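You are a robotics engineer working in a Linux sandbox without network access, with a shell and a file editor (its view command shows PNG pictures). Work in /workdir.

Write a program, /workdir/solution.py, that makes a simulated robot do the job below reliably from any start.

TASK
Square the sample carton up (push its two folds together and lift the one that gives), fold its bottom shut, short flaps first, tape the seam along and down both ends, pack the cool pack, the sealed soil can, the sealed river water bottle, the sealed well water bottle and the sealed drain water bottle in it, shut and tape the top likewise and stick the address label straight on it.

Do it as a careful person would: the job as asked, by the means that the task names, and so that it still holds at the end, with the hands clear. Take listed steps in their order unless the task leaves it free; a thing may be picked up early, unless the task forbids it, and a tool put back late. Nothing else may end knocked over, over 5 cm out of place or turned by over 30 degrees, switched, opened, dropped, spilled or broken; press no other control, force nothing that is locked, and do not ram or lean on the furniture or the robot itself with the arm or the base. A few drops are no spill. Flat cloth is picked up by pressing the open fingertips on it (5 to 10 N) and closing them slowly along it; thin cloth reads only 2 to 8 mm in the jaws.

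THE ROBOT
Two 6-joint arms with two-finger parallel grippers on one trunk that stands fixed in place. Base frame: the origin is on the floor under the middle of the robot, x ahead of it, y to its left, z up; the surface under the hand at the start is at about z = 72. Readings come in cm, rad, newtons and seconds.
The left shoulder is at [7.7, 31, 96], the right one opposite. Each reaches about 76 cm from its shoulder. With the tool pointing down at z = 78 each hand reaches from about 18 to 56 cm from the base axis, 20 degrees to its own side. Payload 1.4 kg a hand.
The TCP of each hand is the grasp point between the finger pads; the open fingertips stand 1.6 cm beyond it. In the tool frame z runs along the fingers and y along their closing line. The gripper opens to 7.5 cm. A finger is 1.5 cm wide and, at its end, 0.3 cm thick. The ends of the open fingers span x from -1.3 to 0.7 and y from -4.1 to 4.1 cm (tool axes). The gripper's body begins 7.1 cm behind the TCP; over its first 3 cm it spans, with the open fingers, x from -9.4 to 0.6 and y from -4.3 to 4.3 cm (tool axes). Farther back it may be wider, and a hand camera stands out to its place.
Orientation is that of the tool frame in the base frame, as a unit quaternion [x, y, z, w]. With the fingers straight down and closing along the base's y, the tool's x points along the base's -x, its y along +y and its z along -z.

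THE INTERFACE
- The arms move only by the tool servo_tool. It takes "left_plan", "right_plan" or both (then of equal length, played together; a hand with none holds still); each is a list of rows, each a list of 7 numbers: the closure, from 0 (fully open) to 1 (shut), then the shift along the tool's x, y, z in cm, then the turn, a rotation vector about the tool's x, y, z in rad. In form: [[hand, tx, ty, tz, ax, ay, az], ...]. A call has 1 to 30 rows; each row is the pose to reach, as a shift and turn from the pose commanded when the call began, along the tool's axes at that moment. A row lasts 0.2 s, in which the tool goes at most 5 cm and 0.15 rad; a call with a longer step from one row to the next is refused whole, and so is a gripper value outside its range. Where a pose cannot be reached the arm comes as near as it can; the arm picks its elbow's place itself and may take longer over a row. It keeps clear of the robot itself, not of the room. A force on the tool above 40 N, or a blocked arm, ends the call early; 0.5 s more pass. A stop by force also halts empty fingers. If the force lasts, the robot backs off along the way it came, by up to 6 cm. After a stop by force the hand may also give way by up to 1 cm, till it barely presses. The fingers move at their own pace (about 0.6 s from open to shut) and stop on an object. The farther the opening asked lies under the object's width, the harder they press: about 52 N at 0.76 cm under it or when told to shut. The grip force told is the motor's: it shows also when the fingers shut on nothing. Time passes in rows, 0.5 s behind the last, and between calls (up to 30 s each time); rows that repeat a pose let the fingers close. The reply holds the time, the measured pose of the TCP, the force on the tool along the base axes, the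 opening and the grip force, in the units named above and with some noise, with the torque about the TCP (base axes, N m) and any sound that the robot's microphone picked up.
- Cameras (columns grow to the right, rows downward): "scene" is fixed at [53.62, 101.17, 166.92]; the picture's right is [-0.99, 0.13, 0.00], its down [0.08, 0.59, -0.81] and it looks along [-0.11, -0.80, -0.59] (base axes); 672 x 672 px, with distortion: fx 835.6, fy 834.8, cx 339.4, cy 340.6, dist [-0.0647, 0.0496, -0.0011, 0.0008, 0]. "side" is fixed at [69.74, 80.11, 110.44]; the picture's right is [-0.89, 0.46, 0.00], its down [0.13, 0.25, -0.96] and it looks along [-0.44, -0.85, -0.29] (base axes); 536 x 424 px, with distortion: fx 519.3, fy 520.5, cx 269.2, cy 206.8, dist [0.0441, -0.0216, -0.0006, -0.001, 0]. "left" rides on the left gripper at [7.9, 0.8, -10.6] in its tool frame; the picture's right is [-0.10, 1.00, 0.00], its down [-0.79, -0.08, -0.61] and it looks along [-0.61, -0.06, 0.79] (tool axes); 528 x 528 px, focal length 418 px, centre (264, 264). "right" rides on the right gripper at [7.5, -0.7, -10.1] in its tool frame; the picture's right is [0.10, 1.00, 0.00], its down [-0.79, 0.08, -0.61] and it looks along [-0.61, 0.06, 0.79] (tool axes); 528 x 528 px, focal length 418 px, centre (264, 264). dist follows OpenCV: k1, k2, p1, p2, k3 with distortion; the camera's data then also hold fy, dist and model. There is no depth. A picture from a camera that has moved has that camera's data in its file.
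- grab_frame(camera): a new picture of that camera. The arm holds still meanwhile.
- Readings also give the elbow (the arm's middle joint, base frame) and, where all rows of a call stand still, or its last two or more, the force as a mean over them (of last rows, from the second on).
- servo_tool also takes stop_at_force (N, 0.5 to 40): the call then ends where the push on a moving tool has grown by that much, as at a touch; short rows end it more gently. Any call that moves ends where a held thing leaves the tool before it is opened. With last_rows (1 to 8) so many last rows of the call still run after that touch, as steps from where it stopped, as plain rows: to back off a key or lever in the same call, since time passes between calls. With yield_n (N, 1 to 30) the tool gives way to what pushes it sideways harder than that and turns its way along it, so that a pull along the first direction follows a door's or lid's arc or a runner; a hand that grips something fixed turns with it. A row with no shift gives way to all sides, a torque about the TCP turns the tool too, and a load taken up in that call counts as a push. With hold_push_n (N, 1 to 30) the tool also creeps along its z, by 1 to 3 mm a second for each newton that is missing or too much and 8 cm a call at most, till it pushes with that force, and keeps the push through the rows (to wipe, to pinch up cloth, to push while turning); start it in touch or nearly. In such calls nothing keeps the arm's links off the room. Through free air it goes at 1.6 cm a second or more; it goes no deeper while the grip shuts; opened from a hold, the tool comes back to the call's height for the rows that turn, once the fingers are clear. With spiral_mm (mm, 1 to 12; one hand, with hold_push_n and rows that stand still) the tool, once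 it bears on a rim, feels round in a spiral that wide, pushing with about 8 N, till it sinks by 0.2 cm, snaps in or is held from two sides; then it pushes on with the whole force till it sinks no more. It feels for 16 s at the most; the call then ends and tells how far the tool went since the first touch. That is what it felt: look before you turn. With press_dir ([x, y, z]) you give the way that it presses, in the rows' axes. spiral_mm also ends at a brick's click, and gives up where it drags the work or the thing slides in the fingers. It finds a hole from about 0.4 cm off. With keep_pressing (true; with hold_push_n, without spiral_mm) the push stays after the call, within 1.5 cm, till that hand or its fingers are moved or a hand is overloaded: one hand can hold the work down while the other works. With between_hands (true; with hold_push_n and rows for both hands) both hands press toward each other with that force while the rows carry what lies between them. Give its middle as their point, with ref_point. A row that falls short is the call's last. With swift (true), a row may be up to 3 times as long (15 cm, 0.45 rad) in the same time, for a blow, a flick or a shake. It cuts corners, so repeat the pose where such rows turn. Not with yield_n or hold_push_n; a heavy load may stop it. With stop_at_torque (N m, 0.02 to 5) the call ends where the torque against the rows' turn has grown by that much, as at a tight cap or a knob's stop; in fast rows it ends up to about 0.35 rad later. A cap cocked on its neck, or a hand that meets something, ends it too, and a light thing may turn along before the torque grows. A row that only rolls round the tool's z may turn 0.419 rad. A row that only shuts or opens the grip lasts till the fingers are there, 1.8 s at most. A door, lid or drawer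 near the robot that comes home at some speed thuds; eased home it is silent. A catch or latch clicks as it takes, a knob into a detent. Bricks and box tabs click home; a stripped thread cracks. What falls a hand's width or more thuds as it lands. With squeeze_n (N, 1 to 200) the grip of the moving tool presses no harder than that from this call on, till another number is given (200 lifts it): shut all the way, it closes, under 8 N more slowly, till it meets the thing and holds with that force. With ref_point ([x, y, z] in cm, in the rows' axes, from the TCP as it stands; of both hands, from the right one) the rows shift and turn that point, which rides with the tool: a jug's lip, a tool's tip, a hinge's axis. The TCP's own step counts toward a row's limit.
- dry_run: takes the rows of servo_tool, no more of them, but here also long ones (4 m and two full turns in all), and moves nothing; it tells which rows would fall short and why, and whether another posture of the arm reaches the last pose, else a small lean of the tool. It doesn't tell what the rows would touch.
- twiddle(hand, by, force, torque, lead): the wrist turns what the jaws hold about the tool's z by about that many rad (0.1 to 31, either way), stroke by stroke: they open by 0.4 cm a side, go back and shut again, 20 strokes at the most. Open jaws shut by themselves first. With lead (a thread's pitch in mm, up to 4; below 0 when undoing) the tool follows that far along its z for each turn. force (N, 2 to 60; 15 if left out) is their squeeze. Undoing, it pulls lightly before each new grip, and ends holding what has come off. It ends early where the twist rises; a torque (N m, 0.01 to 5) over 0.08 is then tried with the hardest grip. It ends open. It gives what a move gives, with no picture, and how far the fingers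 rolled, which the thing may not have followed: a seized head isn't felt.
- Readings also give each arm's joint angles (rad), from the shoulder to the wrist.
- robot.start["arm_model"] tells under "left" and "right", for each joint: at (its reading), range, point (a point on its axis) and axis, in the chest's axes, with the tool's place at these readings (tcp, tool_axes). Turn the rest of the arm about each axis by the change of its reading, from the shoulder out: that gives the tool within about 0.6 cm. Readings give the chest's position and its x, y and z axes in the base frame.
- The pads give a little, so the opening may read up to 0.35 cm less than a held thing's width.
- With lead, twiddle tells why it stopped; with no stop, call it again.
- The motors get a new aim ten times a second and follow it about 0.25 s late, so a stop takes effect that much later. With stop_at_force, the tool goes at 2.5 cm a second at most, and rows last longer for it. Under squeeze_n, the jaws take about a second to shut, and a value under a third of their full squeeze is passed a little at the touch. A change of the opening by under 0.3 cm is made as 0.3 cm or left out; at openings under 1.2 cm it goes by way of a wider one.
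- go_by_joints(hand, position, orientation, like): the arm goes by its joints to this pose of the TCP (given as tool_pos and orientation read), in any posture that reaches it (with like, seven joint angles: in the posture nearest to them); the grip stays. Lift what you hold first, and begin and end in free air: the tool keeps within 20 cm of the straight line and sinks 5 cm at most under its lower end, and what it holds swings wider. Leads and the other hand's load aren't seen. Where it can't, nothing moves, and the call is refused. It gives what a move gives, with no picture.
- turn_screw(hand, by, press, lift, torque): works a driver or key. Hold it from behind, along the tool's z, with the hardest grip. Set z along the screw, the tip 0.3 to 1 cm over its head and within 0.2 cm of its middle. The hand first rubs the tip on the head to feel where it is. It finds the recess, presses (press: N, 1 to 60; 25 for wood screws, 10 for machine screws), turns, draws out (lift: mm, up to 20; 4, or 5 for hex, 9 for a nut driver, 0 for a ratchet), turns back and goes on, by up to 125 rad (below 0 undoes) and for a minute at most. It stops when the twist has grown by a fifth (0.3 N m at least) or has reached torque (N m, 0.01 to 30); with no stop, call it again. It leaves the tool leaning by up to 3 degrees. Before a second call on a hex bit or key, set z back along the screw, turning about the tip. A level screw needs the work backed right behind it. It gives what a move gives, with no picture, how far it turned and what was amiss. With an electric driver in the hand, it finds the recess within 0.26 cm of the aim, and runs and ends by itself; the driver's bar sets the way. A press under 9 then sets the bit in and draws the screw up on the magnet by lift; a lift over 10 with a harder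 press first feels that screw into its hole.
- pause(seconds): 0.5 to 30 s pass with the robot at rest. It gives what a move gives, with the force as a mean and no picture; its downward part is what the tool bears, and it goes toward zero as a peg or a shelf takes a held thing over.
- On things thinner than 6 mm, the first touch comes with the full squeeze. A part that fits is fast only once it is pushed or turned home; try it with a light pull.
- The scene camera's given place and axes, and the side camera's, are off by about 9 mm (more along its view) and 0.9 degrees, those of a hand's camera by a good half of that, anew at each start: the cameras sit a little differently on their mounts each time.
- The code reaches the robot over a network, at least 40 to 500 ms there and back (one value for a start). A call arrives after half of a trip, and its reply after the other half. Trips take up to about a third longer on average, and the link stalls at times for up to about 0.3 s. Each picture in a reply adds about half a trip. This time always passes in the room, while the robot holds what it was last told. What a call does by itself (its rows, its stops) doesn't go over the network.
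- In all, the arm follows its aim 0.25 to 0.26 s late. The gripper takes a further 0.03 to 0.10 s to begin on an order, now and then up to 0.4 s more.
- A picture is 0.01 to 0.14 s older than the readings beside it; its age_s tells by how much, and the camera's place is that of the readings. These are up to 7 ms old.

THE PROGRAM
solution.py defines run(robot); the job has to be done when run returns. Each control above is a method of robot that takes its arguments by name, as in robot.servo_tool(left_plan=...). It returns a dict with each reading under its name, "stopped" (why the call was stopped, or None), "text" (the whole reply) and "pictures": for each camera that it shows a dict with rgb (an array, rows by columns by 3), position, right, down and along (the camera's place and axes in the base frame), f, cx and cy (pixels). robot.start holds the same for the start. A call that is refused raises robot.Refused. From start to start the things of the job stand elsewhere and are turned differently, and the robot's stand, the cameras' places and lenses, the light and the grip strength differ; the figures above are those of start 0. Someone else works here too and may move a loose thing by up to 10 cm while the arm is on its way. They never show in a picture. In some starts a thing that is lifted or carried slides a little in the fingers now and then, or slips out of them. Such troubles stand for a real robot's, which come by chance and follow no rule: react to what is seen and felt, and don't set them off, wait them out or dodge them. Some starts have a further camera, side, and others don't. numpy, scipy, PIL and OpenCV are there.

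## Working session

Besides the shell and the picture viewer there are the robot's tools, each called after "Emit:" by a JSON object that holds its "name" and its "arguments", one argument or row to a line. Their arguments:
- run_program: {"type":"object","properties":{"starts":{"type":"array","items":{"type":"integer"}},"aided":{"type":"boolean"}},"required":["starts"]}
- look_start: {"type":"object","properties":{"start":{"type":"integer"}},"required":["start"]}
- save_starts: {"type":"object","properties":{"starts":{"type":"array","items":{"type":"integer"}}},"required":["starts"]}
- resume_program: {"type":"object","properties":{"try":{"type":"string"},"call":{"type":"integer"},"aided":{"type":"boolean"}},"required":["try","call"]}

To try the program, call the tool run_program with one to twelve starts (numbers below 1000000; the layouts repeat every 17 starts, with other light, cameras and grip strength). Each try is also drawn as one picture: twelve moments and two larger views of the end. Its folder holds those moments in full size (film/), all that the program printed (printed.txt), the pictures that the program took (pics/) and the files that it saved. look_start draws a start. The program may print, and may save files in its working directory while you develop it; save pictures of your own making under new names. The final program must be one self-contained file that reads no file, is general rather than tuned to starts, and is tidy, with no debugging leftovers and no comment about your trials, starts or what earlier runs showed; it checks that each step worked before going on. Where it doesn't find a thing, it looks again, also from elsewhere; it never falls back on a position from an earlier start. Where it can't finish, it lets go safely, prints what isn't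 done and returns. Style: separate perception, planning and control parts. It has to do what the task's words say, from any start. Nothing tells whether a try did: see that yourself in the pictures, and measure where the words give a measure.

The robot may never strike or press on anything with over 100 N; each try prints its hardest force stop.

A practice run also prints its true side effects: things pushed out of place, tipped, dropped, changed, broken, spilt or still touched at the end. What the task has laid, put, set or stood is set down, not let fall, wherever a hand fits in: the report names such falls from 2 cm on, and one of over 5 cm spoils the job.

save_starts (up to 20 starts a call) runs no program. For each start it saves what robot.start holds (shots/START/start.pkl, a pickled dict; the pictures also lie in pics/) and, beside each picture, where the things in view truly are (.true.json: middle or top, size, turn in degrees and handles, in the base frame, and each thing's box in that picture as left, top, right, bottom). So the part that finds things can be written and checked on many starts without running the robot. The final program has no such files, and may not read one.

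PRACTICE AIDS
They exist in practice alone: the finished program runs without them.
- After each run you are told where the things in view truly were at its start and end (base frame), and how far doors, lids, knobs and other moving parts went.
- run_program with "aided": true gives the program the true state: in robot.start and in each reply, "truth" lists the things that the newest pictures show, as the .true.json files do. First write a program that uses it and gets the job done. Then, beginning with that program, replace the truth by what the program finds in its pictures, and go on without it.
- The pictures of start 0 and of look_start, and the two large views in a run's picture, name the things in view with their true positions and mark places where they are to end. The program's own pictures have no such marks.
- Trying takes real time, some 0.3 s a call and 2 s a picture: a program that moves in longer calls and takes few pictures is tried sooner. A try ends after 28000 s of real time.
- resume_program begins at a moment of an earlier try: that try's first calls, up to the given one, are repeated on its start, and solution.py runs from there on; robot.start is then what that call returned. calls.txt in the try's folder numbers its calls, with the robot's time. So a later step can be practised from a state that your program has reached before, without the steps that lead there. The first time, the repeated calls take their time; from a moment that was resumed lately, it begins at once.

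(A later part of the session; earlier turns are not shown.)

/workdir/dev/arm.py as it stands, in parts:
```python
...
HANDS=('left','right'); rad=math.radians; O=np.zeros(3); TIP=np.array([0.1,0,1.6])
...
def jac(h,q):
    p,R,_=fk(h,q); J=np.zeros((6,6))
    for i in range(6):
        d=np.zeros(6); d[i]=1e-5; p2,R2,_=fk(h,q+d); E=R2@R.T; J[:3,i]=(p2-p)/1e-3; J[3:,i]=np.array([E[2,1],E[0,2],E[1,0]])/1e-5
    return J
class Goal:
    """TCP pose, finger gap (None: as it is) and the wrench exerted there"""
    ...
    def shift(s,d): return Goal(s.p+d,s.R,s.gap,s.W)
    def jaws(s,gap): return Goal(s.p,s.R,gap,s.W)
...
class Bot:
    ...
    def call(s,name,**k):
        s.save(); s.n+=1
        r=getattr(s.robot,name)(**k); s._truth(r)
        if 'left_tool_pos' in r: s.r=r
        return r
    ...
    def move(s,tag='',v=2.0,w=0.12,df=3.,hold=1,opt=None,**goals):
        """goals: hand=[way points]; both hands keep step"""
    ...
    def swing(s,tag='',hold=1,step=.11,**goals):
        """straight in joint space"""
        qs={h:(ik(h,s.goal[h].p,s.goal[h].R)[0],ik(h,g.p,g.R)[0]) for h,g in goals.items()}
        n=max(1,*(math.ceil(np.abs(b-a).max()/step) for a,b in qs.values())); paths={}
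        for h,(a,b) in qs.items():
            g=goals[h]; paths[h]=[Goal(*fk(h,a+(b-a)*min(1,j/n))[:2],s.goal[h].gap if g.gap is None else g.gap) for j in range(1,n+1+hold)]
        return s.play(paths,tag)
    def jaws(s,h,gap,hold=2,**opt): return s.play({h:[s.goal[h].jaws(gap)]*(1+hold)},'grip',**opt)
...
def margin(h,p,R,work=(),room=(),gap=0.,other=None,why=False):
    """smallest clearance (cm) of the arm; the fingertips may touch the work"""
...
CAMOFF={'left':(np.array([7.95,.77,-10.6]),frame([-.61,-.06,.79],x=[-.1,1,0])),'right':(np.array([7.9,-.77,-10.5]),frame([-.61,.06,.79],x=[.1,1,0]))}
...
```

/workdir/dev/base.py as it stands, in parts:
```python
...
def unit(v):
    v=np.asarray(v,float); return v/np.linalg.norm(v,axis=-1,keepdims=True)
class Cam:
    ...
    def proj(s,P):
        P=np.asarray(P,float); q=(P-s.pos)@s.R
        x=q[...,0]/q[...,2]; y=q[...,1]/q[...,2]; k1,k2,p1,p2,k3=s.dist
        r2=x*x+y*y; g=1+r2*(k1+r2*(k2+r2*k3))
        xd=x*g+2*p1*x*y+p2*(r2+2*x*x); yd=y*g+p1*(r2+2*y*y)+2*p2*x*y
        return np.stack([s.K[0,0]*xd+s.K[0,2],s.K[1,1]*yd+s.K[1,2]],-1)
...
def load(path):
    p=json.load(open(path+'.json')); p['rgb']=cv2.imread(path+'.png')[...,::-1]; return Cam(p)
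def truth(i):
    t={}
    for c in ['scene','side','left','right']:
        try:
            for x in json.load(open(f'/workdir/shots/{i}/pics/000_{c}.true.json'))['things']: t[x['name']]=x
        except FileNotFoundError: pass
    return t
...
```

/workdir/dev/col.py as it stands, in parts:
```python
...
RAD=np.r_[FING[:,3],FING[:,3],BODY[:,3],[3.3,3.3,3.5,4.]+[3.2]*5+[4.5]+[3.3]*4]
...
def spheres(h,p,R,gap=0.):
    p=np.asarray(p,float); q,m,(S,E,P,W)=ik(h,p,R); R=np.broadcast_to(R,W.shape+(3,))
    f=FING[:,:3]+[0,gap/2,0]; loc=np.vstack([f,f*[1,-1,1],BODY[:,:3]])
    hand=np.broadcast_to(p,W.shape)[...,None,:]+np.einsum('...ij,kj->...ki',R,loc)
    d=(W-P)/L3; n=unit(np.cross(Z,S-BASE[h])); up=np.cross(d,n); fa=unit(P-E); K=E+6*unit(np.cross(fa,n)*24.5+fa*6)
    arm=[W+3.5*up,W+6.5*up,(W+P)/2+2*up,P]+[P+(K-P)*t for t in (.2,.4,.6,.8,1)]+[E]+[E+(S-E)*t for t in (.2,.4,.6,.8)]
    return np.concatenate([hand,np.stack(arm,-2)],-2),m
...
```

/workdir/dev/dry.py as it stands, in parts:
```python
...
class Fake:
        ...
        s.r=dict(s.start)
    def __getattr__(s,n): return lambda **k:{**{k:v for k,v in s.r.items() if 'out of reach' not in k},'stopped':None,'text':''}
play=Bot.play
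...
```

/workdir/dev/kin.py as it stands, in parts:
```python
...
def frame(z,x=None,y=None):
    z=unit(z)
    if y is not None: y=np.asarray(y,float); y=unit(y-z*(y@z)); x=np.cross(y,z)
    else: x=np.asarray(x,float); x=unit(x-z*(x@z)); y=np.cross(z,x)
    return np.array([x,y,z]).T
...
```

View /workdir/tmp/z.png

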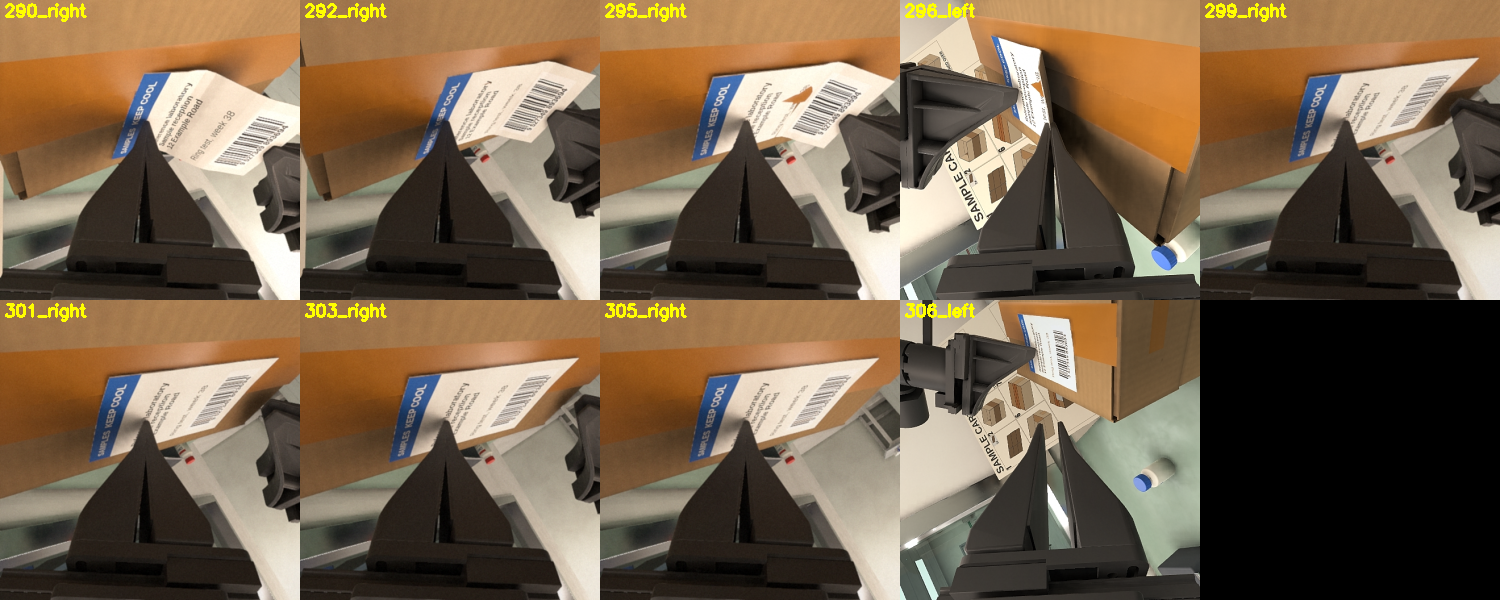

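```bash
cd /workdir
ls shots/7 shots/7/pics runs/050_start7 runs/050_start7/pics | head -60; python3 -c "
import json
d=json.load(open('shots/7/pics/000_left.true.json')); print({k:v for k,v in d.items() if k!='things'})
for x in d['things']: print(x['name'],x.get('box'))
print(json.load(open('shots/7/pics/000_left.json')))
"; python3 -c "
import cv2; print(cv2.__version__, hasattr(cv2,'SIFT_create'))"
```

```text
runs/050_start7:
calls.txt
exp_copy.py
film
film.png
log.txt
pics
printed.txt
solution.py
state

runs/050_start7/pics:
290_right.json
290_right.png
292_right.json
292_right.png
295_right.json
295_right.png
296_left.json
296_left.png
299_right.json
299_right.png
301_right.json
301_right.png
303_right.json
303_right.png
305_right.json
305_right.png
306_left.json
306_left.png

shots/7:
pics
start.pkl

shots/7/pics:
000_left.json
000_left.png
000_left.true.json
000_right.json
000_right.png
000_right.true.json
000_scene.json
000_scene.png
000_scene.true.json
000_side.json
000_side.png
000_side.true.json
{'time_s': 0.0}
sample carton [0, 268, 30, 295]
cool pack [52, 192, 119, 288]
sample carton inside None
sealed soil can [192, 298, 240, 348]
sealed river water bottle None
sealed well water bottle None
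sealed drain water bottle [278, 358, 310, 423]
address label [162, 411, 241, 462]
red tape gun None
sample carton right bottom flap None
sample carton back bottom flap None
sample carton right wall None
sample carton back wall None
{'position': [7.98, 55.22, 107.23], 'right': [0.0943, 0.9953, 0.0222], 'down': [0.7907, -0.0884, 0.6058], 'along': [0.6049, -0.0395, -0.7953], 'f': 418.5, 'cx': 264.0, 'cy': 264.0, 'age_s': 0.029}
4.12.0 True
```

```bash
cd /workdir; cat > dev/exp.py <<'E'
from arm import *
def main(b):
    rng=np.random.default_rng(1); data=[]
    P=np.array([x['centre'] for k,x in b.truth.items() if any(n in k for n in('bottle','can','cool','label'))]); c=P.mean(0)
    for h in HANDS:
        oth='right' if h=='left' else 'left'; sg=-SGN[oth]
        b.swing(**{oth:Goal([25,sg*48,112],DOWN)}); n=0
        while n<22:
            eye=np.array([rng.uniform(15,55),rng.uniform(-25,55),rng.uniform(100,128)]); tg=c+[rng.uniform(-6,3),rng.uniform(-6,3),0]; d=unit(tg-eye)
            if not 30<np.linalg.norm(tg-eye)<58: continue
            R=frame(d,x=np.cross(d,Z)+[1e-4,0,0])@rz(rng.uniform(-3,3))@rx(-.2)@CAMOFF[h][1].T; p=eye-R@CAMOFF[h][0]
            S,m=spheres(h,p,R,7.5)
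            if margin(h,p,R,gap=7.5,other=(spheres(oth,b.goal[oth].p,b.goal[oth].R,7.5)[0],RAD))<2.5 or (S[:NH+4,2]-RAD[:NH+4]).min()<100: continue
            b.swing(hold=3,**{h:Goal(p,R)}); r=b.call('grab_frame',camera=h); n+=1
            pic=r['pictures'][h]; data.append((h,{k:v for k,v in b.r.items() if k not in('pictures','truth')},{k:v for k,v in pic.items() if k!='rgb'},r['truth'],b.slip[h].copy())); cv2.imwrite(f'v{len(data)-1:02d}.png',pic['rgb'][...,::-1])
    pickle.dump(data,open('data.pkl','wb')); print(r.keys(), r['truth'][:3])
E
echo "9 0" > dev/resume.txt; sed -i 's/    def __getattr__(s,n): return lambda \*\*k:{/    def __getattr__(s,n): return lambda **k:{/' dev/dry.py
```

```text
(no output)
```

Emit:
{"name": "run_program", "arguments": {
  "starts": [7,3],
  "aided": true
}}

```text
start 7: the program ran to its end; ended at 206 s after 95 calls; force stops 0; side effects: none; picture: runs/051_start7/film.png
truly, at the start (base frame, cm): sample carton middle [36.3, 14.1, 72.2], turned -70.0 degrees; cool pack middle [31.0, 35.9, 73.2], turned -28.0 degrees; sample carton inside top [32.1, 12.6, 80.3], turned -70.0 degrees; sealed soil can middle [43.6, 46.7, 73.6], turned -84.0 degrees; sealed river water bottle middle [56.0, 19.3, 75.8], turned 133.0 degrees; sealed well water bottle middle [48.2, 33.5, 75.8], turned 167.0 degrees; sealed drain water bottle middle [55.4, 54.7, 75.8], turned 44.0 degrees; address label middle [58.8, 42.0, 79.5], turned -82.0 degrees; red tape gun middle [44.2, -27.6, 74.9], turned 10.0 degrees; sample carton right bottom flap middle [34.6, -7.2, 72.5], turned to -0.0 degrees (shut 90.0, open 0.0); sample carton back bottom flap middle [33.1, -4.0, 73.1], turned to 0.0 degrees (shut 90.0, open 0.0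); sample carton right wall middle [42.9, -4.3, 72.5], turned to 2.0 degrees (shut 90.0, open 0.0); sample carton back wall middle [41.7, -1.0, 73.1], turned to 178.0 degrees (shut 90.0, open 0.0)
truly, at the end (base frame, cm): sample carton middle [36.3, 14.1, 72.2], turned -70.0 degrees; cool pack middle [31.0, 35.9, 73.2], turned -28.0 degrees; sample carton inside top [32.1, 12.6, 80.3], turned -70.0 degrees; sealed soil can middle [43.6, 46.7, 73.6], turned -84.0 degrees; sealed river water bottle middle [56.0, 19.3, 75.8], turned 133.0 degrees; sealed well water bottle middle [48.2, 33.5, 75.8], turned 167.0 degrees; sealed drain water bottle middle [55.4, 54.7, 75.8], turned 44.0 degrees; address label middle [58.8, 42.0, 79.5], turned -82.0 degrees; sample carton front bottom flap middle [27.7, 11.0, 72.2], turned to 0.0 degrees (shut 90.0, open 0.0); sample carton back bottom flap middle [33.1, -4.0, 73.1], turned to 0.0 degrees (shut 90.0, open 0.0); sample carton left bottom flap middle [26.9, 14.5, 72.8], turned to 0.0 degrees (shut 90.0, open 0.0); sample carton back wall middle [41.7, -1.0, 73.1], turned to 178.0 degrees (shut 90.0, open 0.0); sample carton left wall middle [35.2, 17.4, 72.8], turned to 2.0 degrees (shut 90.0, open 0.0); sample carton left top flap middle [43.4, 20.3, 72.8], turned to 0.0 degrees (shut 90.0, open 0.0); sample carton front top flap middle [45.0, 17.1, 72.2], turned to 0.0 degrees (shut 90.0, open 0.0); sample carton back top flap middle [50.3, 2.1, 73.1], turned to 0.0 degrees (shut 90.0, open 0.0)
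truly, parts that move: sample carton right bottom flap turns from 90 (shut) to 0 (open) degrees: -0 at the start, -0 to -0 on the way, -0 at the end; sample carton back bottom flap turns from 90 (shut) to 0 (open) degrees: 0 at the start, 0 to 0 on the way, 0 at the end; sample carton right wall turns from 90 (shut) to 0 (open) degrees: 2 at the start, 2 to 2 on the way, 2 at the end; sample carton back wall turns from 90 (shut) to 0 (open) degrees: 178 at the start, 178 to 178 on the way, 178 at the end; sample carton left top flap turns from 90 (shut) to 0 (open) degrees: 0 at the start, 0 to 0 on the way, 0 at the end; sample carton left wall turns from 90 (shut) to 0 (open) degrees: 2 at the start, 2 to 2 on the way, 2 at the end; sample carton front top flap turns from 90 (shut) to 0 (open) degrees: 0 at the start, 0 to 0 on the way, 0 at the end; sample carton left bottom flap turns from 90 (shut) to 0 (open) degrees: 0 at the start, 0 to 0 on the way, 0 at the end

start 3: the program ran to its end; ended at 269 s after 104 calls; force stops 0; side effects: none; picture: runs/051_start3/film.png
truly, at the start (base frame, cm): sample carton middle [24.7, -11.0, 72.2], turned -143.0 degrees; cool pack middle [38.9, 5.0, 73.2], turned 77.0 degrees; sample carton inside top [22.0, -7.4, 80.3], turned -143.0 degrees; sealed soil can middle [51.6, 17.6, 73.6], turned -55.0 degrees; sealed river water bottle middle [50.0, -3.5, 75.8], turned 24.0 degrees; sealed well water bottle middle [56.8, 5.3, 75.8], turned -70.0 degrees; sealed drain water bottle middle [64.6, 8.0, 75.8], turned -101.0 degrees; address label middle [56.8, -11.4, 79.5], turned -133.0 degrees; sample carton left top flap middle [32.7, -15.9, 72.8], turned to 0.0 degrees (shut 90.0, open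 0.0); sample carton front top flap middle [30.1, -18.3, 72.2], turned to 0.0 degrees (shut 90.0, open 0.0); sample carton left wall middle [27.5, -8.9, 72.8], turned to 2.0 degrees (shut 90.0, open 0.0); sample carton back top flap middle [17.3, -27.9, 73.1], turned to 0.0 degrees (shut 90.0, open 0.0); sample carton left bottom flap middle [22.2, -1.9, 72.8], turned to 0.0 degrees (shut 90.0, open 0.0); label feeder middle [58.7, -13.2, 75.7], turned -133.0 degrees; sample carton front bottom flap middle [19.2, -3.7, 72.2], turned to 0.0 degrees (shut 90.0, open 0.0); sample carton back wall middle [11.8, -20.6, 73.1], turned to 178.0 degrees (shut 90.0, open 0.0)
truly, at the end (base frame, cm): sample carton middle [24.7, -11.0, 72.2], turned -143.0 degrees; cool pack middle [38.9, 5.0, 73.2], turned 77.0 degrees; sample carton inside top [22.0, -7.4, 80.3], turned -143.0 degrees; sealed soil can middle [51.6, 17.6, 73.6], turned -55.0 degrees; sealed river water bottle middle [50.0, -3.5, 75.8], turned 24.0 degrees; sealed well water bottle middle [56.8, 5.3, 75.8], turned -70.0 degrees; sealed drain water bottle middle [64.6, 8.0, 75.8], turned -101.0 degrees; address label middle [56.8, -11.4, 79.5], turned -133.0 degrees; sample carton left top flap middle [32.7, -15.9, 72.8], turned to 0.0 degrees (shut 90.0, open 0.0); sample carton left wall middle [27.5, -8.9, 72.8], turned to 2.0 degrees (shut 90.0, open 0.0); sample carton front top flap middle [30.1, -18.3, 72.2], turned to 0.0 degrees (shut 90.0, open 0.0); sample carton left bottom flap middle [22.2, -1.9, 72.8], turned to 0.0 degrees (shut 90.0, open 0.0); sample carton front bottom flap middle [19.2, -3.7, 72.2], turned to 0.0 degrees (shut 90.0, open 0.0); label feeder middle [58.7, -13.2, 75.7], turned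 -133.0 degrees; sample carton back top flap middle [17.3, -27.9, 73.1], turned to 0.0 degrees (shut 90.0, open 0.0); sample carton back wall middle [11.8, -20.6, 73.1], turned to 178.0 degrees (shut 90.0, open 0.0)
truly, parts that move: sample carton left top flap turns from 90 (shut) to 0 (open) degrees: 0 at the start, 0 to 0 on the way, 0 at the end; sample carton front top flap turns from 90 (shut) to 0 (open) degrees: 0 at the start, 0 to 0 on the way, 0 at the end; sample carton left wall turns from 90 (shut) to 0 (open) degrees: 2 at the start, 2 to 2 on the way, 2 at the end; sample carton back top flap turns from 90 (shut) to 0 (open) degrees: 0 at the start, 0 to 0 on the way, 0 at the end; sample carton left bottom flap turns from 90 (shut) to 0 (open) degrees: 0 at the start, 0 to 0 on the way, 0 at the end; sample carton front bottom flap turns from 90 (shut) to 0 (open) degrees: 0 at the start, 0 to 0 on the way, 0 at the end; sample carton back wall turns from 90 (shut) to 0 (open) degrees: 178 at the start, 178 to 178 on the way, 178 at the end; sample carton back bottom flap turns from 90 (shut) to 0 (open) degrees: 0 at the start, 0 to 0 on the way, 0 at the end
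```

```bash
cd /workdir; ls runs | tail -3; dev/lg | tail -4 | cut -c1-1200; ls runs/052*
```

```text
050_start7
051_start3
051_start7
#90  R p27,8,106 e0.1,-0.1,0.0 a0 F-1,-4,-2 g7.5 
#92  R p29,21,107 e-0.1,0.0,-0.1 a0 F-0,-1,0 g7.5 
#94  R p29,4,103 e0.1,0.1,-0.2 a0 F1,2,1 g7.5 
dict_keys(['stopped', 'text', 'taken', 'truth', 'pictures']) [{'name': 'sample carton', 'centre': [36.3, 14.1, 72.2], 'size': [23.0, 10.1, 0.4], 'yaw': -70.0, 'tilt': 0, 'foot_top_z': [72.0,ls: cannot access 'runs/052*': No such file or directory
```

```bash
cd /workdir; python3 -c "
import pickle
d=pickle.load(open('runs/051_start7/data.pkl','rb'))
print(d[0][2]); print([ (x['name'],x.get('box')) for x in d[0][3]]); print(d[0][3][1])
"; python3 - <<'E'
import cv2,numpy as np
ims=[cv2.resize(cv2.imread(f'/workdir/runs/051_start{s}/v{i:02d}.png'),(380,380),interpolation=cv2.INTER_AREA) for s in (7,3) for i in (0,5,24,30)]
cv2.imwrite('/workdir/tmp/z.png',np.vstack([np.hstack(ims[:4]),np.hstack(ims[4:])]))
E
```

```text
{'position': array([ 35.37,  32.99, 121.22]), 'right': array([-0.8141, -0.4818, -0.3243]), 'down': array([-0.5527,  0.8142,  0.1777]), 'along': array([ 0.1784,  0.3239, -0.9291]), 'f': 418.5, 'cx': 264.0, 'cy': 264.0, 'age_s': 0.036}
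[('sample carton', None), ('cool pack', None), ('sample carton inside', None), ('sealed soil can', None), ('sealed river water bottle', None), ('sealed well water bottle', None), ('sealed drain water bottle', None), ('address label', None), ('sample carton left top flap', None), ('sample carton left wall', None), ('label feeder', None), ('sample carton front top flap', None), ('vial carrier', None), ('sample carton left bottom flap', None)]
{'name': 'cool pack', 'centre': [31.0, 35.9, 73.2], 'size': [10.8, 5.2, 2.4], 'yaw': -28.0, 'tilt': 0, 'foot_top_z': [72.0, 74.4]}
```

View /workdir/tmp/z.png

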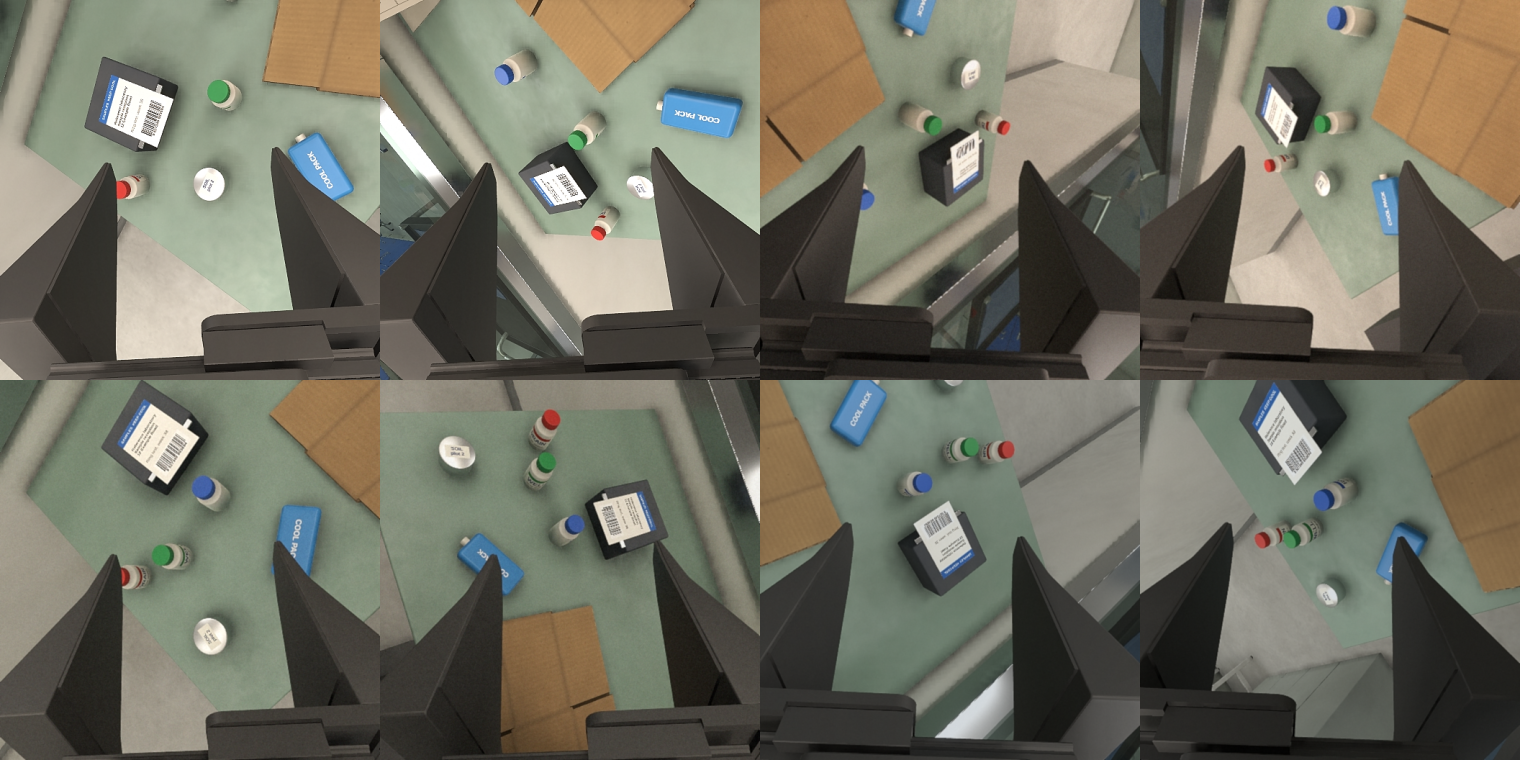

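```bash
cd /workdir; cat > tmp/cal.py <<'E'
import sys; sys.path.insert(0,'/workdir/dev')
from arm import *
from scipy.optimize import least_squares
def capmodel(c):
    a=np.arange(24)*math.pi/12; return np.array([[c[0]+1.5*math.cos(t),c[1]+1.5*math.sin(t),z] for t in a for z in (78.2,79.6)])
def cen(uv):
    m=cv2.moments(cv2.convexHull(uv.astype(np.float32)*20)); return np.array([m['m10'],m['m01']])/m['m00']/20,m['m00']/400
def gather(run):
    data=pickle.load(open(f'/workdir/runs/{run}/data.pkl','rb')); T={x['name']:x for d in data for x in d[3]}; obs=[]
    for i,(h,r,pic,tr,slip) in enumerate(data):
        im=cv2.imread(f'/workdir/runs/{run}/v{i:02d}.png'); hsv=cv2.cvtColor(im,cv2.COLOR_BGR2HSV).astype(int); H,S,V=hsv.transpose(2,0,1); cam=Cam(pic); o=[]
        for n,m in (('river',(H>106)&(H<125)&(S>100)&(V>45)),('well',(H>50)&(H<85)&(S>105)&(V>40)),('drain',((H<7)|(H>172))&(S>140)&(V>45))):
            c=T[f'sealed {n} water bottle']['centre']; p,A=cen(cam.proj(capmodel(c)))
            k,lab,st,ce=cv2.connectedComponentsWithStats(cv2.morphologyEx(m.astype(np.uint8),cv2.MORPH_OPEN,np.ones((5,5),np.uint8)))
            js=[j for j in range(1,k) if .8<st[j,4]/A<1.25 and np.linalg.norm(ce[j]-p)<70 and st[j,0]>0 and st[j,1]>0]
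            if js: j=min(js,key=lambda j:np.linalg.norm(ce[j]-p)); o.append((np.array([c[0],c[1],78.9]),ce[j],ce[j]-p))
        obs.append((h,np.delete(r[h+'_joint angles'],2),cam,o,slip,np.array(r[h+'_tool_pos']),Rot.from_quat(r[h+'_orientation']).as_matrix()))
    return obs
if __name__=='__main__':
  for run in ('051_start7','051_start3'):
    obs=gather(run)
    for h in HANDS:
        ob=[o for o in obs if o[0]==h and o[3]]
        print(run,h,'n',sum(len(o[3]) for o in ob),'raw px',' '.join(str(np.mean([x[2] for x in o[3]],0).round().astype(int)) for o in ob))
        def res(x,use):
            out=[]
            for _,q,cam,o,slip,p,R in ob:
                q=ik(h,p,R)[0]; off=R.T@(cam.pos-p); Rc=R.T@cam.R; J=jac(h,q)
                tq=J.T@np.r_[0,0,-1,np.cross(R@[-.04,0,-.1],[0,0,-1])]
                p2,R2,_=fk(h,q+x[:6]*use[0]+x[12:18]*tq*[1,1,1,4,4,8]*use[2]+x[18:24]*slip*use[3]); pos=p2+R2@(off+x[6:9]*20*use[1]); RR=R2@Rc@rv(x[9:12]*use[1])
                for P,uv,_ in o: d=(P-pos)@RR; out+=list(d[:2]/d[2]*cam.K[0,0]+cam.K[:2,2]-uv)
            return np.r_[out,x*20]
        for use in ((0,1,0,0),(1,1,0,0),(1,1,1,0),(1,1,1,1)):
            s=least_squares(res,np.zeros(24),args=(use,),loss='soft_l1'); r=res(s.x,use)[:-24]
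            print('  ',use,'rms %.1f'%r.std(),'dq',np.degrees(s.x[:6]).round(1),'cam',(s.x[6:9]*20).round(1),np.degrees(s.x[9:12]).round(1),'k',np.degrees(s.x[12:18]).round(1),'b',np.degrees(s.x[18:]).round(1))
E
python3 tmp/cal.py
```

```text
051_start7 left n 47 raw px [9 5] [-10 -11] [ -3 -14] [ -2 -15] [-11 -15] [16  2] [18  5] [ -4 -12] [-11 -15] [  1 -18] [12  9] [19  4] [7 8] [ 7 11] [ 9 10] [  4 -13] [ -3 -16] [ -4 -16] [ -1 -17] [  1 -17] [ -6 -13] [ 10 -17]
   (0, 1, 0, 0) rms 9.0 dq [0. 0. 0. 0. 0. 0.] cam [ 2.1 -1.6 -3.6] [-0.6  1.2  1.9] k [0. 0. 0. 0. 0. 0.] b [0. 0. 0. 0. 0. 0.]
   (1, 1, 0, 0) rms 1.2 dq [-1.1 -1.6  1.4 -1.5 -2.5 -0.4] cam [-0.1 -0.2  0.1] [-0.3 -0.2  2.1] k [0. 0. 0. 0. 0. 0.] b [0. 0. 0. 0. 0. 0.]
   (1, 1, 1, 0) rms 0.8 dq [-0.8 -1.5 -0.1 -1.  -2.3 -0.7] cam [-0.1  0.   0. ] [-0.3 -0.3  1.4] k [-0.   2.6  2.9 -0.9 -0.1 -0.5] b [0. 0. 0. 0. 0. 0.]
   (1, 1, 1, 1) rms 0.7 dq [-0.9 -1.3  0.6 -1.2 -2.3 -0.8] cam [-0.2 -0.  -0.2] [-0.2 -0.2  1.3] k [ 0.   2.5  1.  -0.8 -0.7 -0.5] b [-0.   0.  -0.  -0.   0.1 -0.1]
051_start7 right n 35 raw px [ -4 -22] [  3 -16] [-18   2] [-20  -6] [ 13 -12] [  4 -14] [-14   9] [ -5 -18] [-22 -11] [  9 -15] [  9 -12] [-11 -19] [-18 -11] [  9 -12] [-15   8] [-19  -3] [  3 -15] [-17 -17] [ 11 -11] [-16 -17]
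   (0, 1, 0, 0) rms 8.2 dq [0. 0. 0. 0. 0. 0.] cam [-1.4  4.5  2.4] [-0.4 -3.6 -3.9] k [0. 0. 0. 0. 0. 0.] b [0. 0. 0. 0. 0. 0.]
   (1, 1, 0, 0) rms 1.1 dq [ 0.1 -0.2  0.8 -2.  -1.4 -0.4] cam [-0.7  0.3 -0.8] [ 0.8  0.3 -0.3] k [0. 0. 0. 0. 0. 0.] b [0. 0. 0. 0. 0. 0.]
   (1, 1, 1, 0) rms 1.0 dq [ 0.1 -2.1  2.  -2.3 -1.4 -0.6] cam [-0.7  0.2 -0.6] [ 0.8  0.4 -0. ] k [ 0.   2.8 -0.8 -0.3  1.  -1. ] b [0. 0. 0. 0. 0. 0.]
   (1, 1, 1, 1) rms 0.5 dq [ 0.2 -0.3  0.8 -2.  -1.4 -0.5] cam [-0.7  0.2 -1.1] [ 1.   0.4 -0.2] k [-0.   1.2 -0.5 -0.5  0.4 -0.4] b [-0.1  0.  -0.  -0.   0.  -0.1]
051_start3 left n 47 raw px [14  1] [ 8 -2] [-23  -1] [-11 -18] [13 -5] [-17  -8] [19  0] [13  1] [-19   0] [-20 -19] [ 8 -1] [13 -7] [ -2 -20] [-13 -20] [14 -4] [-23  -3] [-19   2] [12 -1] [12 -3] [  6 -14] [-16  -5] [-22  -3]
   (0, 1, 0, 0) rms 11.0 dq [0. 0. 0. 0. 0. 0.] cam [ 2.6 -3.4 -0.3] [-2.7  3.2  3.2] k [0. 0. 0. 0. 0. 0.] b [0. 0. 0. 0. 0. 0.]
   (1, 1, 0, 0) rms 1.5 dq [ 0.3 -0.9  2.2 -4.2 -0.1  2.2] cam [ 0.6 -0.9 -1. ] [-0.3  1.2 -0.5] k [0. 0. 0. 0. 0. 0.] b [0. 0. 0. 0. 0. 0.]
   (1, 1, 1, 0) rms 1.1 dq [ 0.3 -3.4  2.1 -3.6 -0.1  2.1] cam [ 0.4 -0.7 -0.8] [ 0.1  1.1 -0.6] k [ 0.   5.6  0.4 -0.4  2.4 -1.1] b [0. 0. 0. 0. 0. 0.]
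   (1, 1, 1, 1) rms 0.6 dq [ 0.4 -3.3  1.9 -3.7 -0.1  1.8] cam [ 0.7 -0.3 -0.6] [-0.4  0.7 -1.2] k [ 0.   5.5  0.7  0.1  3.  -1.1] b [-0.2 -0.  -0.1 -0.1  0.  -0. ]
051_start3 right n 55 raw px [-3 -3] [-20  -8] [-11 -13] [-2 -4] [-10  -9] [-1 -8] [ 0 -6] [-18 -13] [ -2 -13] [-17 -15] [-3 -3] [ -1 -16] [-13 -11] [-3  1] [-2  0] [-11 -10] [-17 -14] [-5 -1] [-2 -9] [-2 -6] [-14 -10] [-10 -10]
   (0, 1, 0, 0) rms 5.3 dq [0. 0. 0. 0. 0. 0.] cam [ 2.   0.5 -2.7] [-1.7  0.3  0.1] k [0. 0. 0. 0. 0. 0.] b [0. 0. 0. 0. 0. 0.]
   (1, 1, 0, 0) rms 0.8 dq [ 0.7  0.3 -0.5 -0.4  1.4 -0.8] cam [-0.   0.5  0.1] [-0.9  0.9 -0.9] k [0. 0. 0. 0. 0. 0.] b [0. 0. 0. 0. 0. 0.]
   (1, 1, 1, 0) rms 0.7 dq [ 0.8 -0.5  0.5 -1.1  1.4 -0.8] cam [-0.1  0.4  0.1] [-0.9  0.9 -0.8] k [-0.   1.2 -0.7  0.  -0.5  1.5] b [0. 0. 0. 0. 0. 0.]
   (1, 1, 1, 1) rms 0.4 dq [ 0.8 -1.   0.1 -0.8  1.5 -0.7] cam [-0.3  0.4  0.3] [-0.7  1.  -0.8] k [ 0.   2.2 -0.2  0.7  1.   0.1] b [-0.2 -0.  -0.  -0.  -0.  -0. ]
```

```bash
cd /workdir
cat > dev/exp.py <<'E'
from arm import *
def main(b):
    rng=np.random.default_rng(1); data=[]
    def snap(h,tag):
        r=b.call('grab_frame',camera=h); pic=r['pictures'][h]
        data.append((h,{k:v for k,v in b.r.items() if k not in('pictures','truth')},{k:v for k,v in pic.items() if k!='rgb'},r['truth'],b.slip[h].copy(),tag)); cv2.imwrite(f'v{len(data)-1:02d}.png',pic['rgb'][...,::-1])
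    def pose(h,eye,tg,spin):
        d=unit(np.array(tg,float)-eye); R=frame(d,x=np.cross(d,[1,0,.3]))@rz(spin)@rx(-.1)@CAMOFF[h][1].T; return Goal(eye-R@CAMOFF[h][0],R,0)
    def best(h,eye,tg):
        gs=[pose(h,np.array(eye,float),tg,a) for a in np.arange(36)*math.pi/18]; m=[min(4,margin(h,g.p,g.R))-.3*abs(ik(h,g.p,g.R)[0][5]) for g in gs]; return gs[int(np.argmax(m))]
    b.move(**{h:b.goal[h].shift((108-b.goal[h].p[2])*Z).jaws(0) for h in HANDS},v=4)
    for (el,tl),(er,tr) in ((((35,42,126),(45,42,72)),((22,-55,126),(18,-50,72))),(((42,25,126),(58,18,72)),((38,-38,126),(45,-38,72))),(((36,14,126),(42,2,72)),((32,-20,126),(32,-18,72)))):
        b.swing(hold=3,left=best('left',el,tl),right=best('right',er,tr)); snap('left','survey'); snap('right','survey')
    P=np.array([x['centre'] for k,x in b.truth.items() if 'bottle' in k]); c=P.mean(0)
    for h in HANDS:
        oth='right' if h=='left' else 'left'; sg=-SGN[oth]
        b.swing(**{oth:Goal([25,sg*48,112],DOWN)}); n=0; k=0
        while n<7 and k<20000:
            k+=1; eye=np.array([rng.uniform(15,55),rng.uniform(-25,55),rng.uniform(100,128)]); tg=c
            if not 30<np.linalg.norm(tg-eye)<60: continue
            g=pose(h,eye,tg,rng.uniform(-3.2,3.2)); g.R=g.R; g=Goal(g.p,g.R@ry(.15),0); S,m=spheres(h,g.p,g.R,0)
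            if margin(h,g.p,g.R,other=(spheres(oth,b.goal[oth].p,b.goal[oth].R,0)[0],RAD))<2.5 or (S[:NH+4,2]-RAD[:NH+4]).min()<101: continue
            b.swing(hold=3,**{h:g}); snap(h,'cal'); n+=1
    r=b.call('grab_frame',camera='scene'); pic=r['pictures']['scene']; cv2.imwrite('scene.png',pic['rgb'][...,::-1])
    pickle.dump((data,{k:v for k,v in pic.items() if k!='rgb'},b.truth),open('data.pkl','wb'))
E
cat > tmp/dry2.py <<'E'
import sys; sys.path.insert(0,'/workdir/dev')
import re
src=open('/workdir/dev/dry.py').read().replace("'stopped':None,","'stopped':None,'truth':[],'pictures':{c:{'rgb':np.zeros((4,4,3),np.uint8)} for c in ('left','right','scene')},")
import os; os.chdir('/workdir/tmp'); exec(src)
E
for i in 0 6 9; do echo "$i 0" > dev/resume.txt; python3 tmp/dry2.py; done
```

```text
  WARN #1  {'lik': -1.9, 'rik': -3.1}
  WARN #2  {'lik': -1.7, 'rik': -3.0}
  WARN #5  {'rik': -0.7}
  WARN #8  {'rik': 0.3}
  WARN #11  {'rik': -4.1}
  WARN #27  {'lik': -4.1}
  WARN #28  {'rik': -3.1}
dry done
  WARN #1  {'lik': -1.9, 'rik': -2.8}
  WARN #2  {'lik': -1.7, 'rik': -2.8}
  WARN #5  {'rik': -0.7}
  WARN #8  {'rik': 0.3}
  WARN #11  {'rik': -4.1}
  WARN #27  {'lik': -4.1}
  WARN #28  {'rik': -3.4}
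dry done
  WARN #1  {'lik': -2.2, 'rik': -5.1}
  WARN #2  {'lik': -2.0, 'rik': -4.9}
  WARN #5  {'rik': -0.7}
  WARN #8  {'rik': 0.3}
  WARN #11  {'rik': -4.1}
  WARN #28  {'lik': -4.1}
  WARN #29  {'rik': -3.5}
dry done
```

```bash
cd /workdir; python3 - <<'E'
import re
s=open('dev/exp.py').read()
s=s.replace("""    b.move(**{h:b.goal[h].shift((108-b.goal[h].p[2])*Z).jaws(0) for h in HANDS},v=4)
""","")
s=s.replace("((((35,42,126),(45,42,72)),((22,-55,126),(18,-50,72))),(((42,25,126),(58,18,72)),((38,-38,126),(45,-38,72))),(((36,14,126),(42,2,72)),((32,-20,126),(32,-18,72))))","((((35,42,124),(45,42,72)),((25,-58,122),(18,-50,72))),(((42,25,124),(58,18,72)),((38,-38,124),(45,-38,72))),(((36,14,124),(42,2,72)),((34,-18,122),(32,-18,72))))")
s=s.replace("Goal([25,sg*48,112],DOWN)","Goal(*fk(oth,np.array([-.6,0,1.35,1.1,1.57,0]))[:2])")
open('dev/exp.py','w').write(s)
E
for i in 0 6 9; do echo "$i 0" > dev/resume.txt; python3 tmp/dry2.py; done; cd dev; python3 -c "
from arm import *
print(fk('left',np.array([-.6,0,1.35,1.1,1.57,0]))[:2])
for i in range(17):
    s=pickle.load(open(f'/workdir/shots/{i}/start.pkl','rb')); print(i,s['left_tool_pos'],s['right_tool_pos'],s['chest position'],list(s['pictures']))
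"
```

```text
  WARN #1  {'rik': -0.2}
  WARN #4  {'rik': 0.0}
dry done
  WARN #1  {'lik': 0.9, 'rik': -0.2}
  WARN #4  {'rik': 0.0}
dry done
  WARN #1  {'lik': 0.8, 'rik': -0.2}
  WARN #4  {'rik': 0.0}
dry done
(array([ 36.16,  50.61, 112.31]), array([[-0.64, -0.56,  0.53],
       [-0.43,  0.83,  0.36],
       [-0.64, -0.  , -0.77]]))
0 [27.12, 45.04, 99.29] [36.73, -22.31, 96.42] [0.01, 0.01, 96.0] ['scene', 'right', 'left', 'side']
1 [27.69, 44.4, 100.38] [30.52, -13.24, 101.53] [0.01, 0.0, 96.0] ['scene', 'right', 'left', 'side']
2 [28.45, 43.16, 96.3] [34.43, -19.11, 96.42] [0.01, -0.03, 96.03] ['scene', 'right', 'left', 'side']
3 [27.2, 45.13, 101.34] [35.05, -18.16, 96.41] [-0.01, -0.0, 95.98] ['scene', 'right', 'left', 'side']
4 [30.99, 12.32, 96.54] [26.2, -46.13, 99.52] [0.01, -0.02, 95.99] ['scene', 'right', 'left', 'side']
5 [27.6, 44.36, 96.33] [27.86, -18.33, 100.5] [-0.01, 0.0, 96.0] ['scene', 'right', 'left', 'side']
6 [26.52, 46.3, 101.63] [30.57, -12.52, 100.4] [-0.01, 0.0, 96.0] ['scene', 'right', 'left', 'side']
7 [15.83, 54.68, 96.53] [31.56, -34.79, 96.15] [0.01, 0.02, 96.0] ['scene', 'right', 'left', 'side']
8 [28.33, 43.15, 98.17] [29.1, -16.18, 102.05] [-0.01, -0.01, 96.0] ['scene', 'right', 'left', 'side']
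9 [31.91, 40.25, 101.36] [26.9, 4.95, 96.47] [0.02, -0.01, 96.01] ['scene', 'right', 'left', 'side']
10 [30.27, 25.64, 101.4] [26.91, -5.06, 96.5] [-0.02, 0.01, 96.01] ['scene', 'right', 'left', 'side']
11 [28.19, 43.49, 96.39] [34.88, -24.49, 96.45] [-0.0, 0.0, 96.01] ['scene', 'right', 'left', 'side']
12 [24.06, 48.98, 96.43] [26.64, -6.5, 96.51] [-0.0, 0.01, 96.03] ['scene', 'right', 'left', 'side']
13 [30.8, 12.7, 96.48] [31.01, -11.8, 96.48] [-0.0, 0.01, 95.99] ['scene', 'right', 'left', 'side']
14 [25.11, 47.79, 96.26] [30.97, -12.24, 100.11] [0.01, -0.01, 95.99] ['scene', 'right', 'left', 'side']
15 [26.26, 45.78, 98.3] [29.67, -15.0, 102.04] [-0.0, -0.01, 96.02] ['scene', 'right', 'left', 'side']
16 [29.63, 40.88, 96.18] [31.58, -23.67, 102.5] [-0.01, 0.0, 96.0] ['scene', 'right', 'left', 'side']
```

```bash
cd /workdir; sed -i 's/((25,-58,122),(18,-50,72))/((25,-58,117),(20,-52,72))/' dev/exp.py; for i in 0 6 ; do echo "$i 0" > dev/resume.txt; python3 tmp/dry2.py; done
```

```text
dry done
  WARN #1  {'lik': 0.9, 'rik': 0.7}
dry done
```

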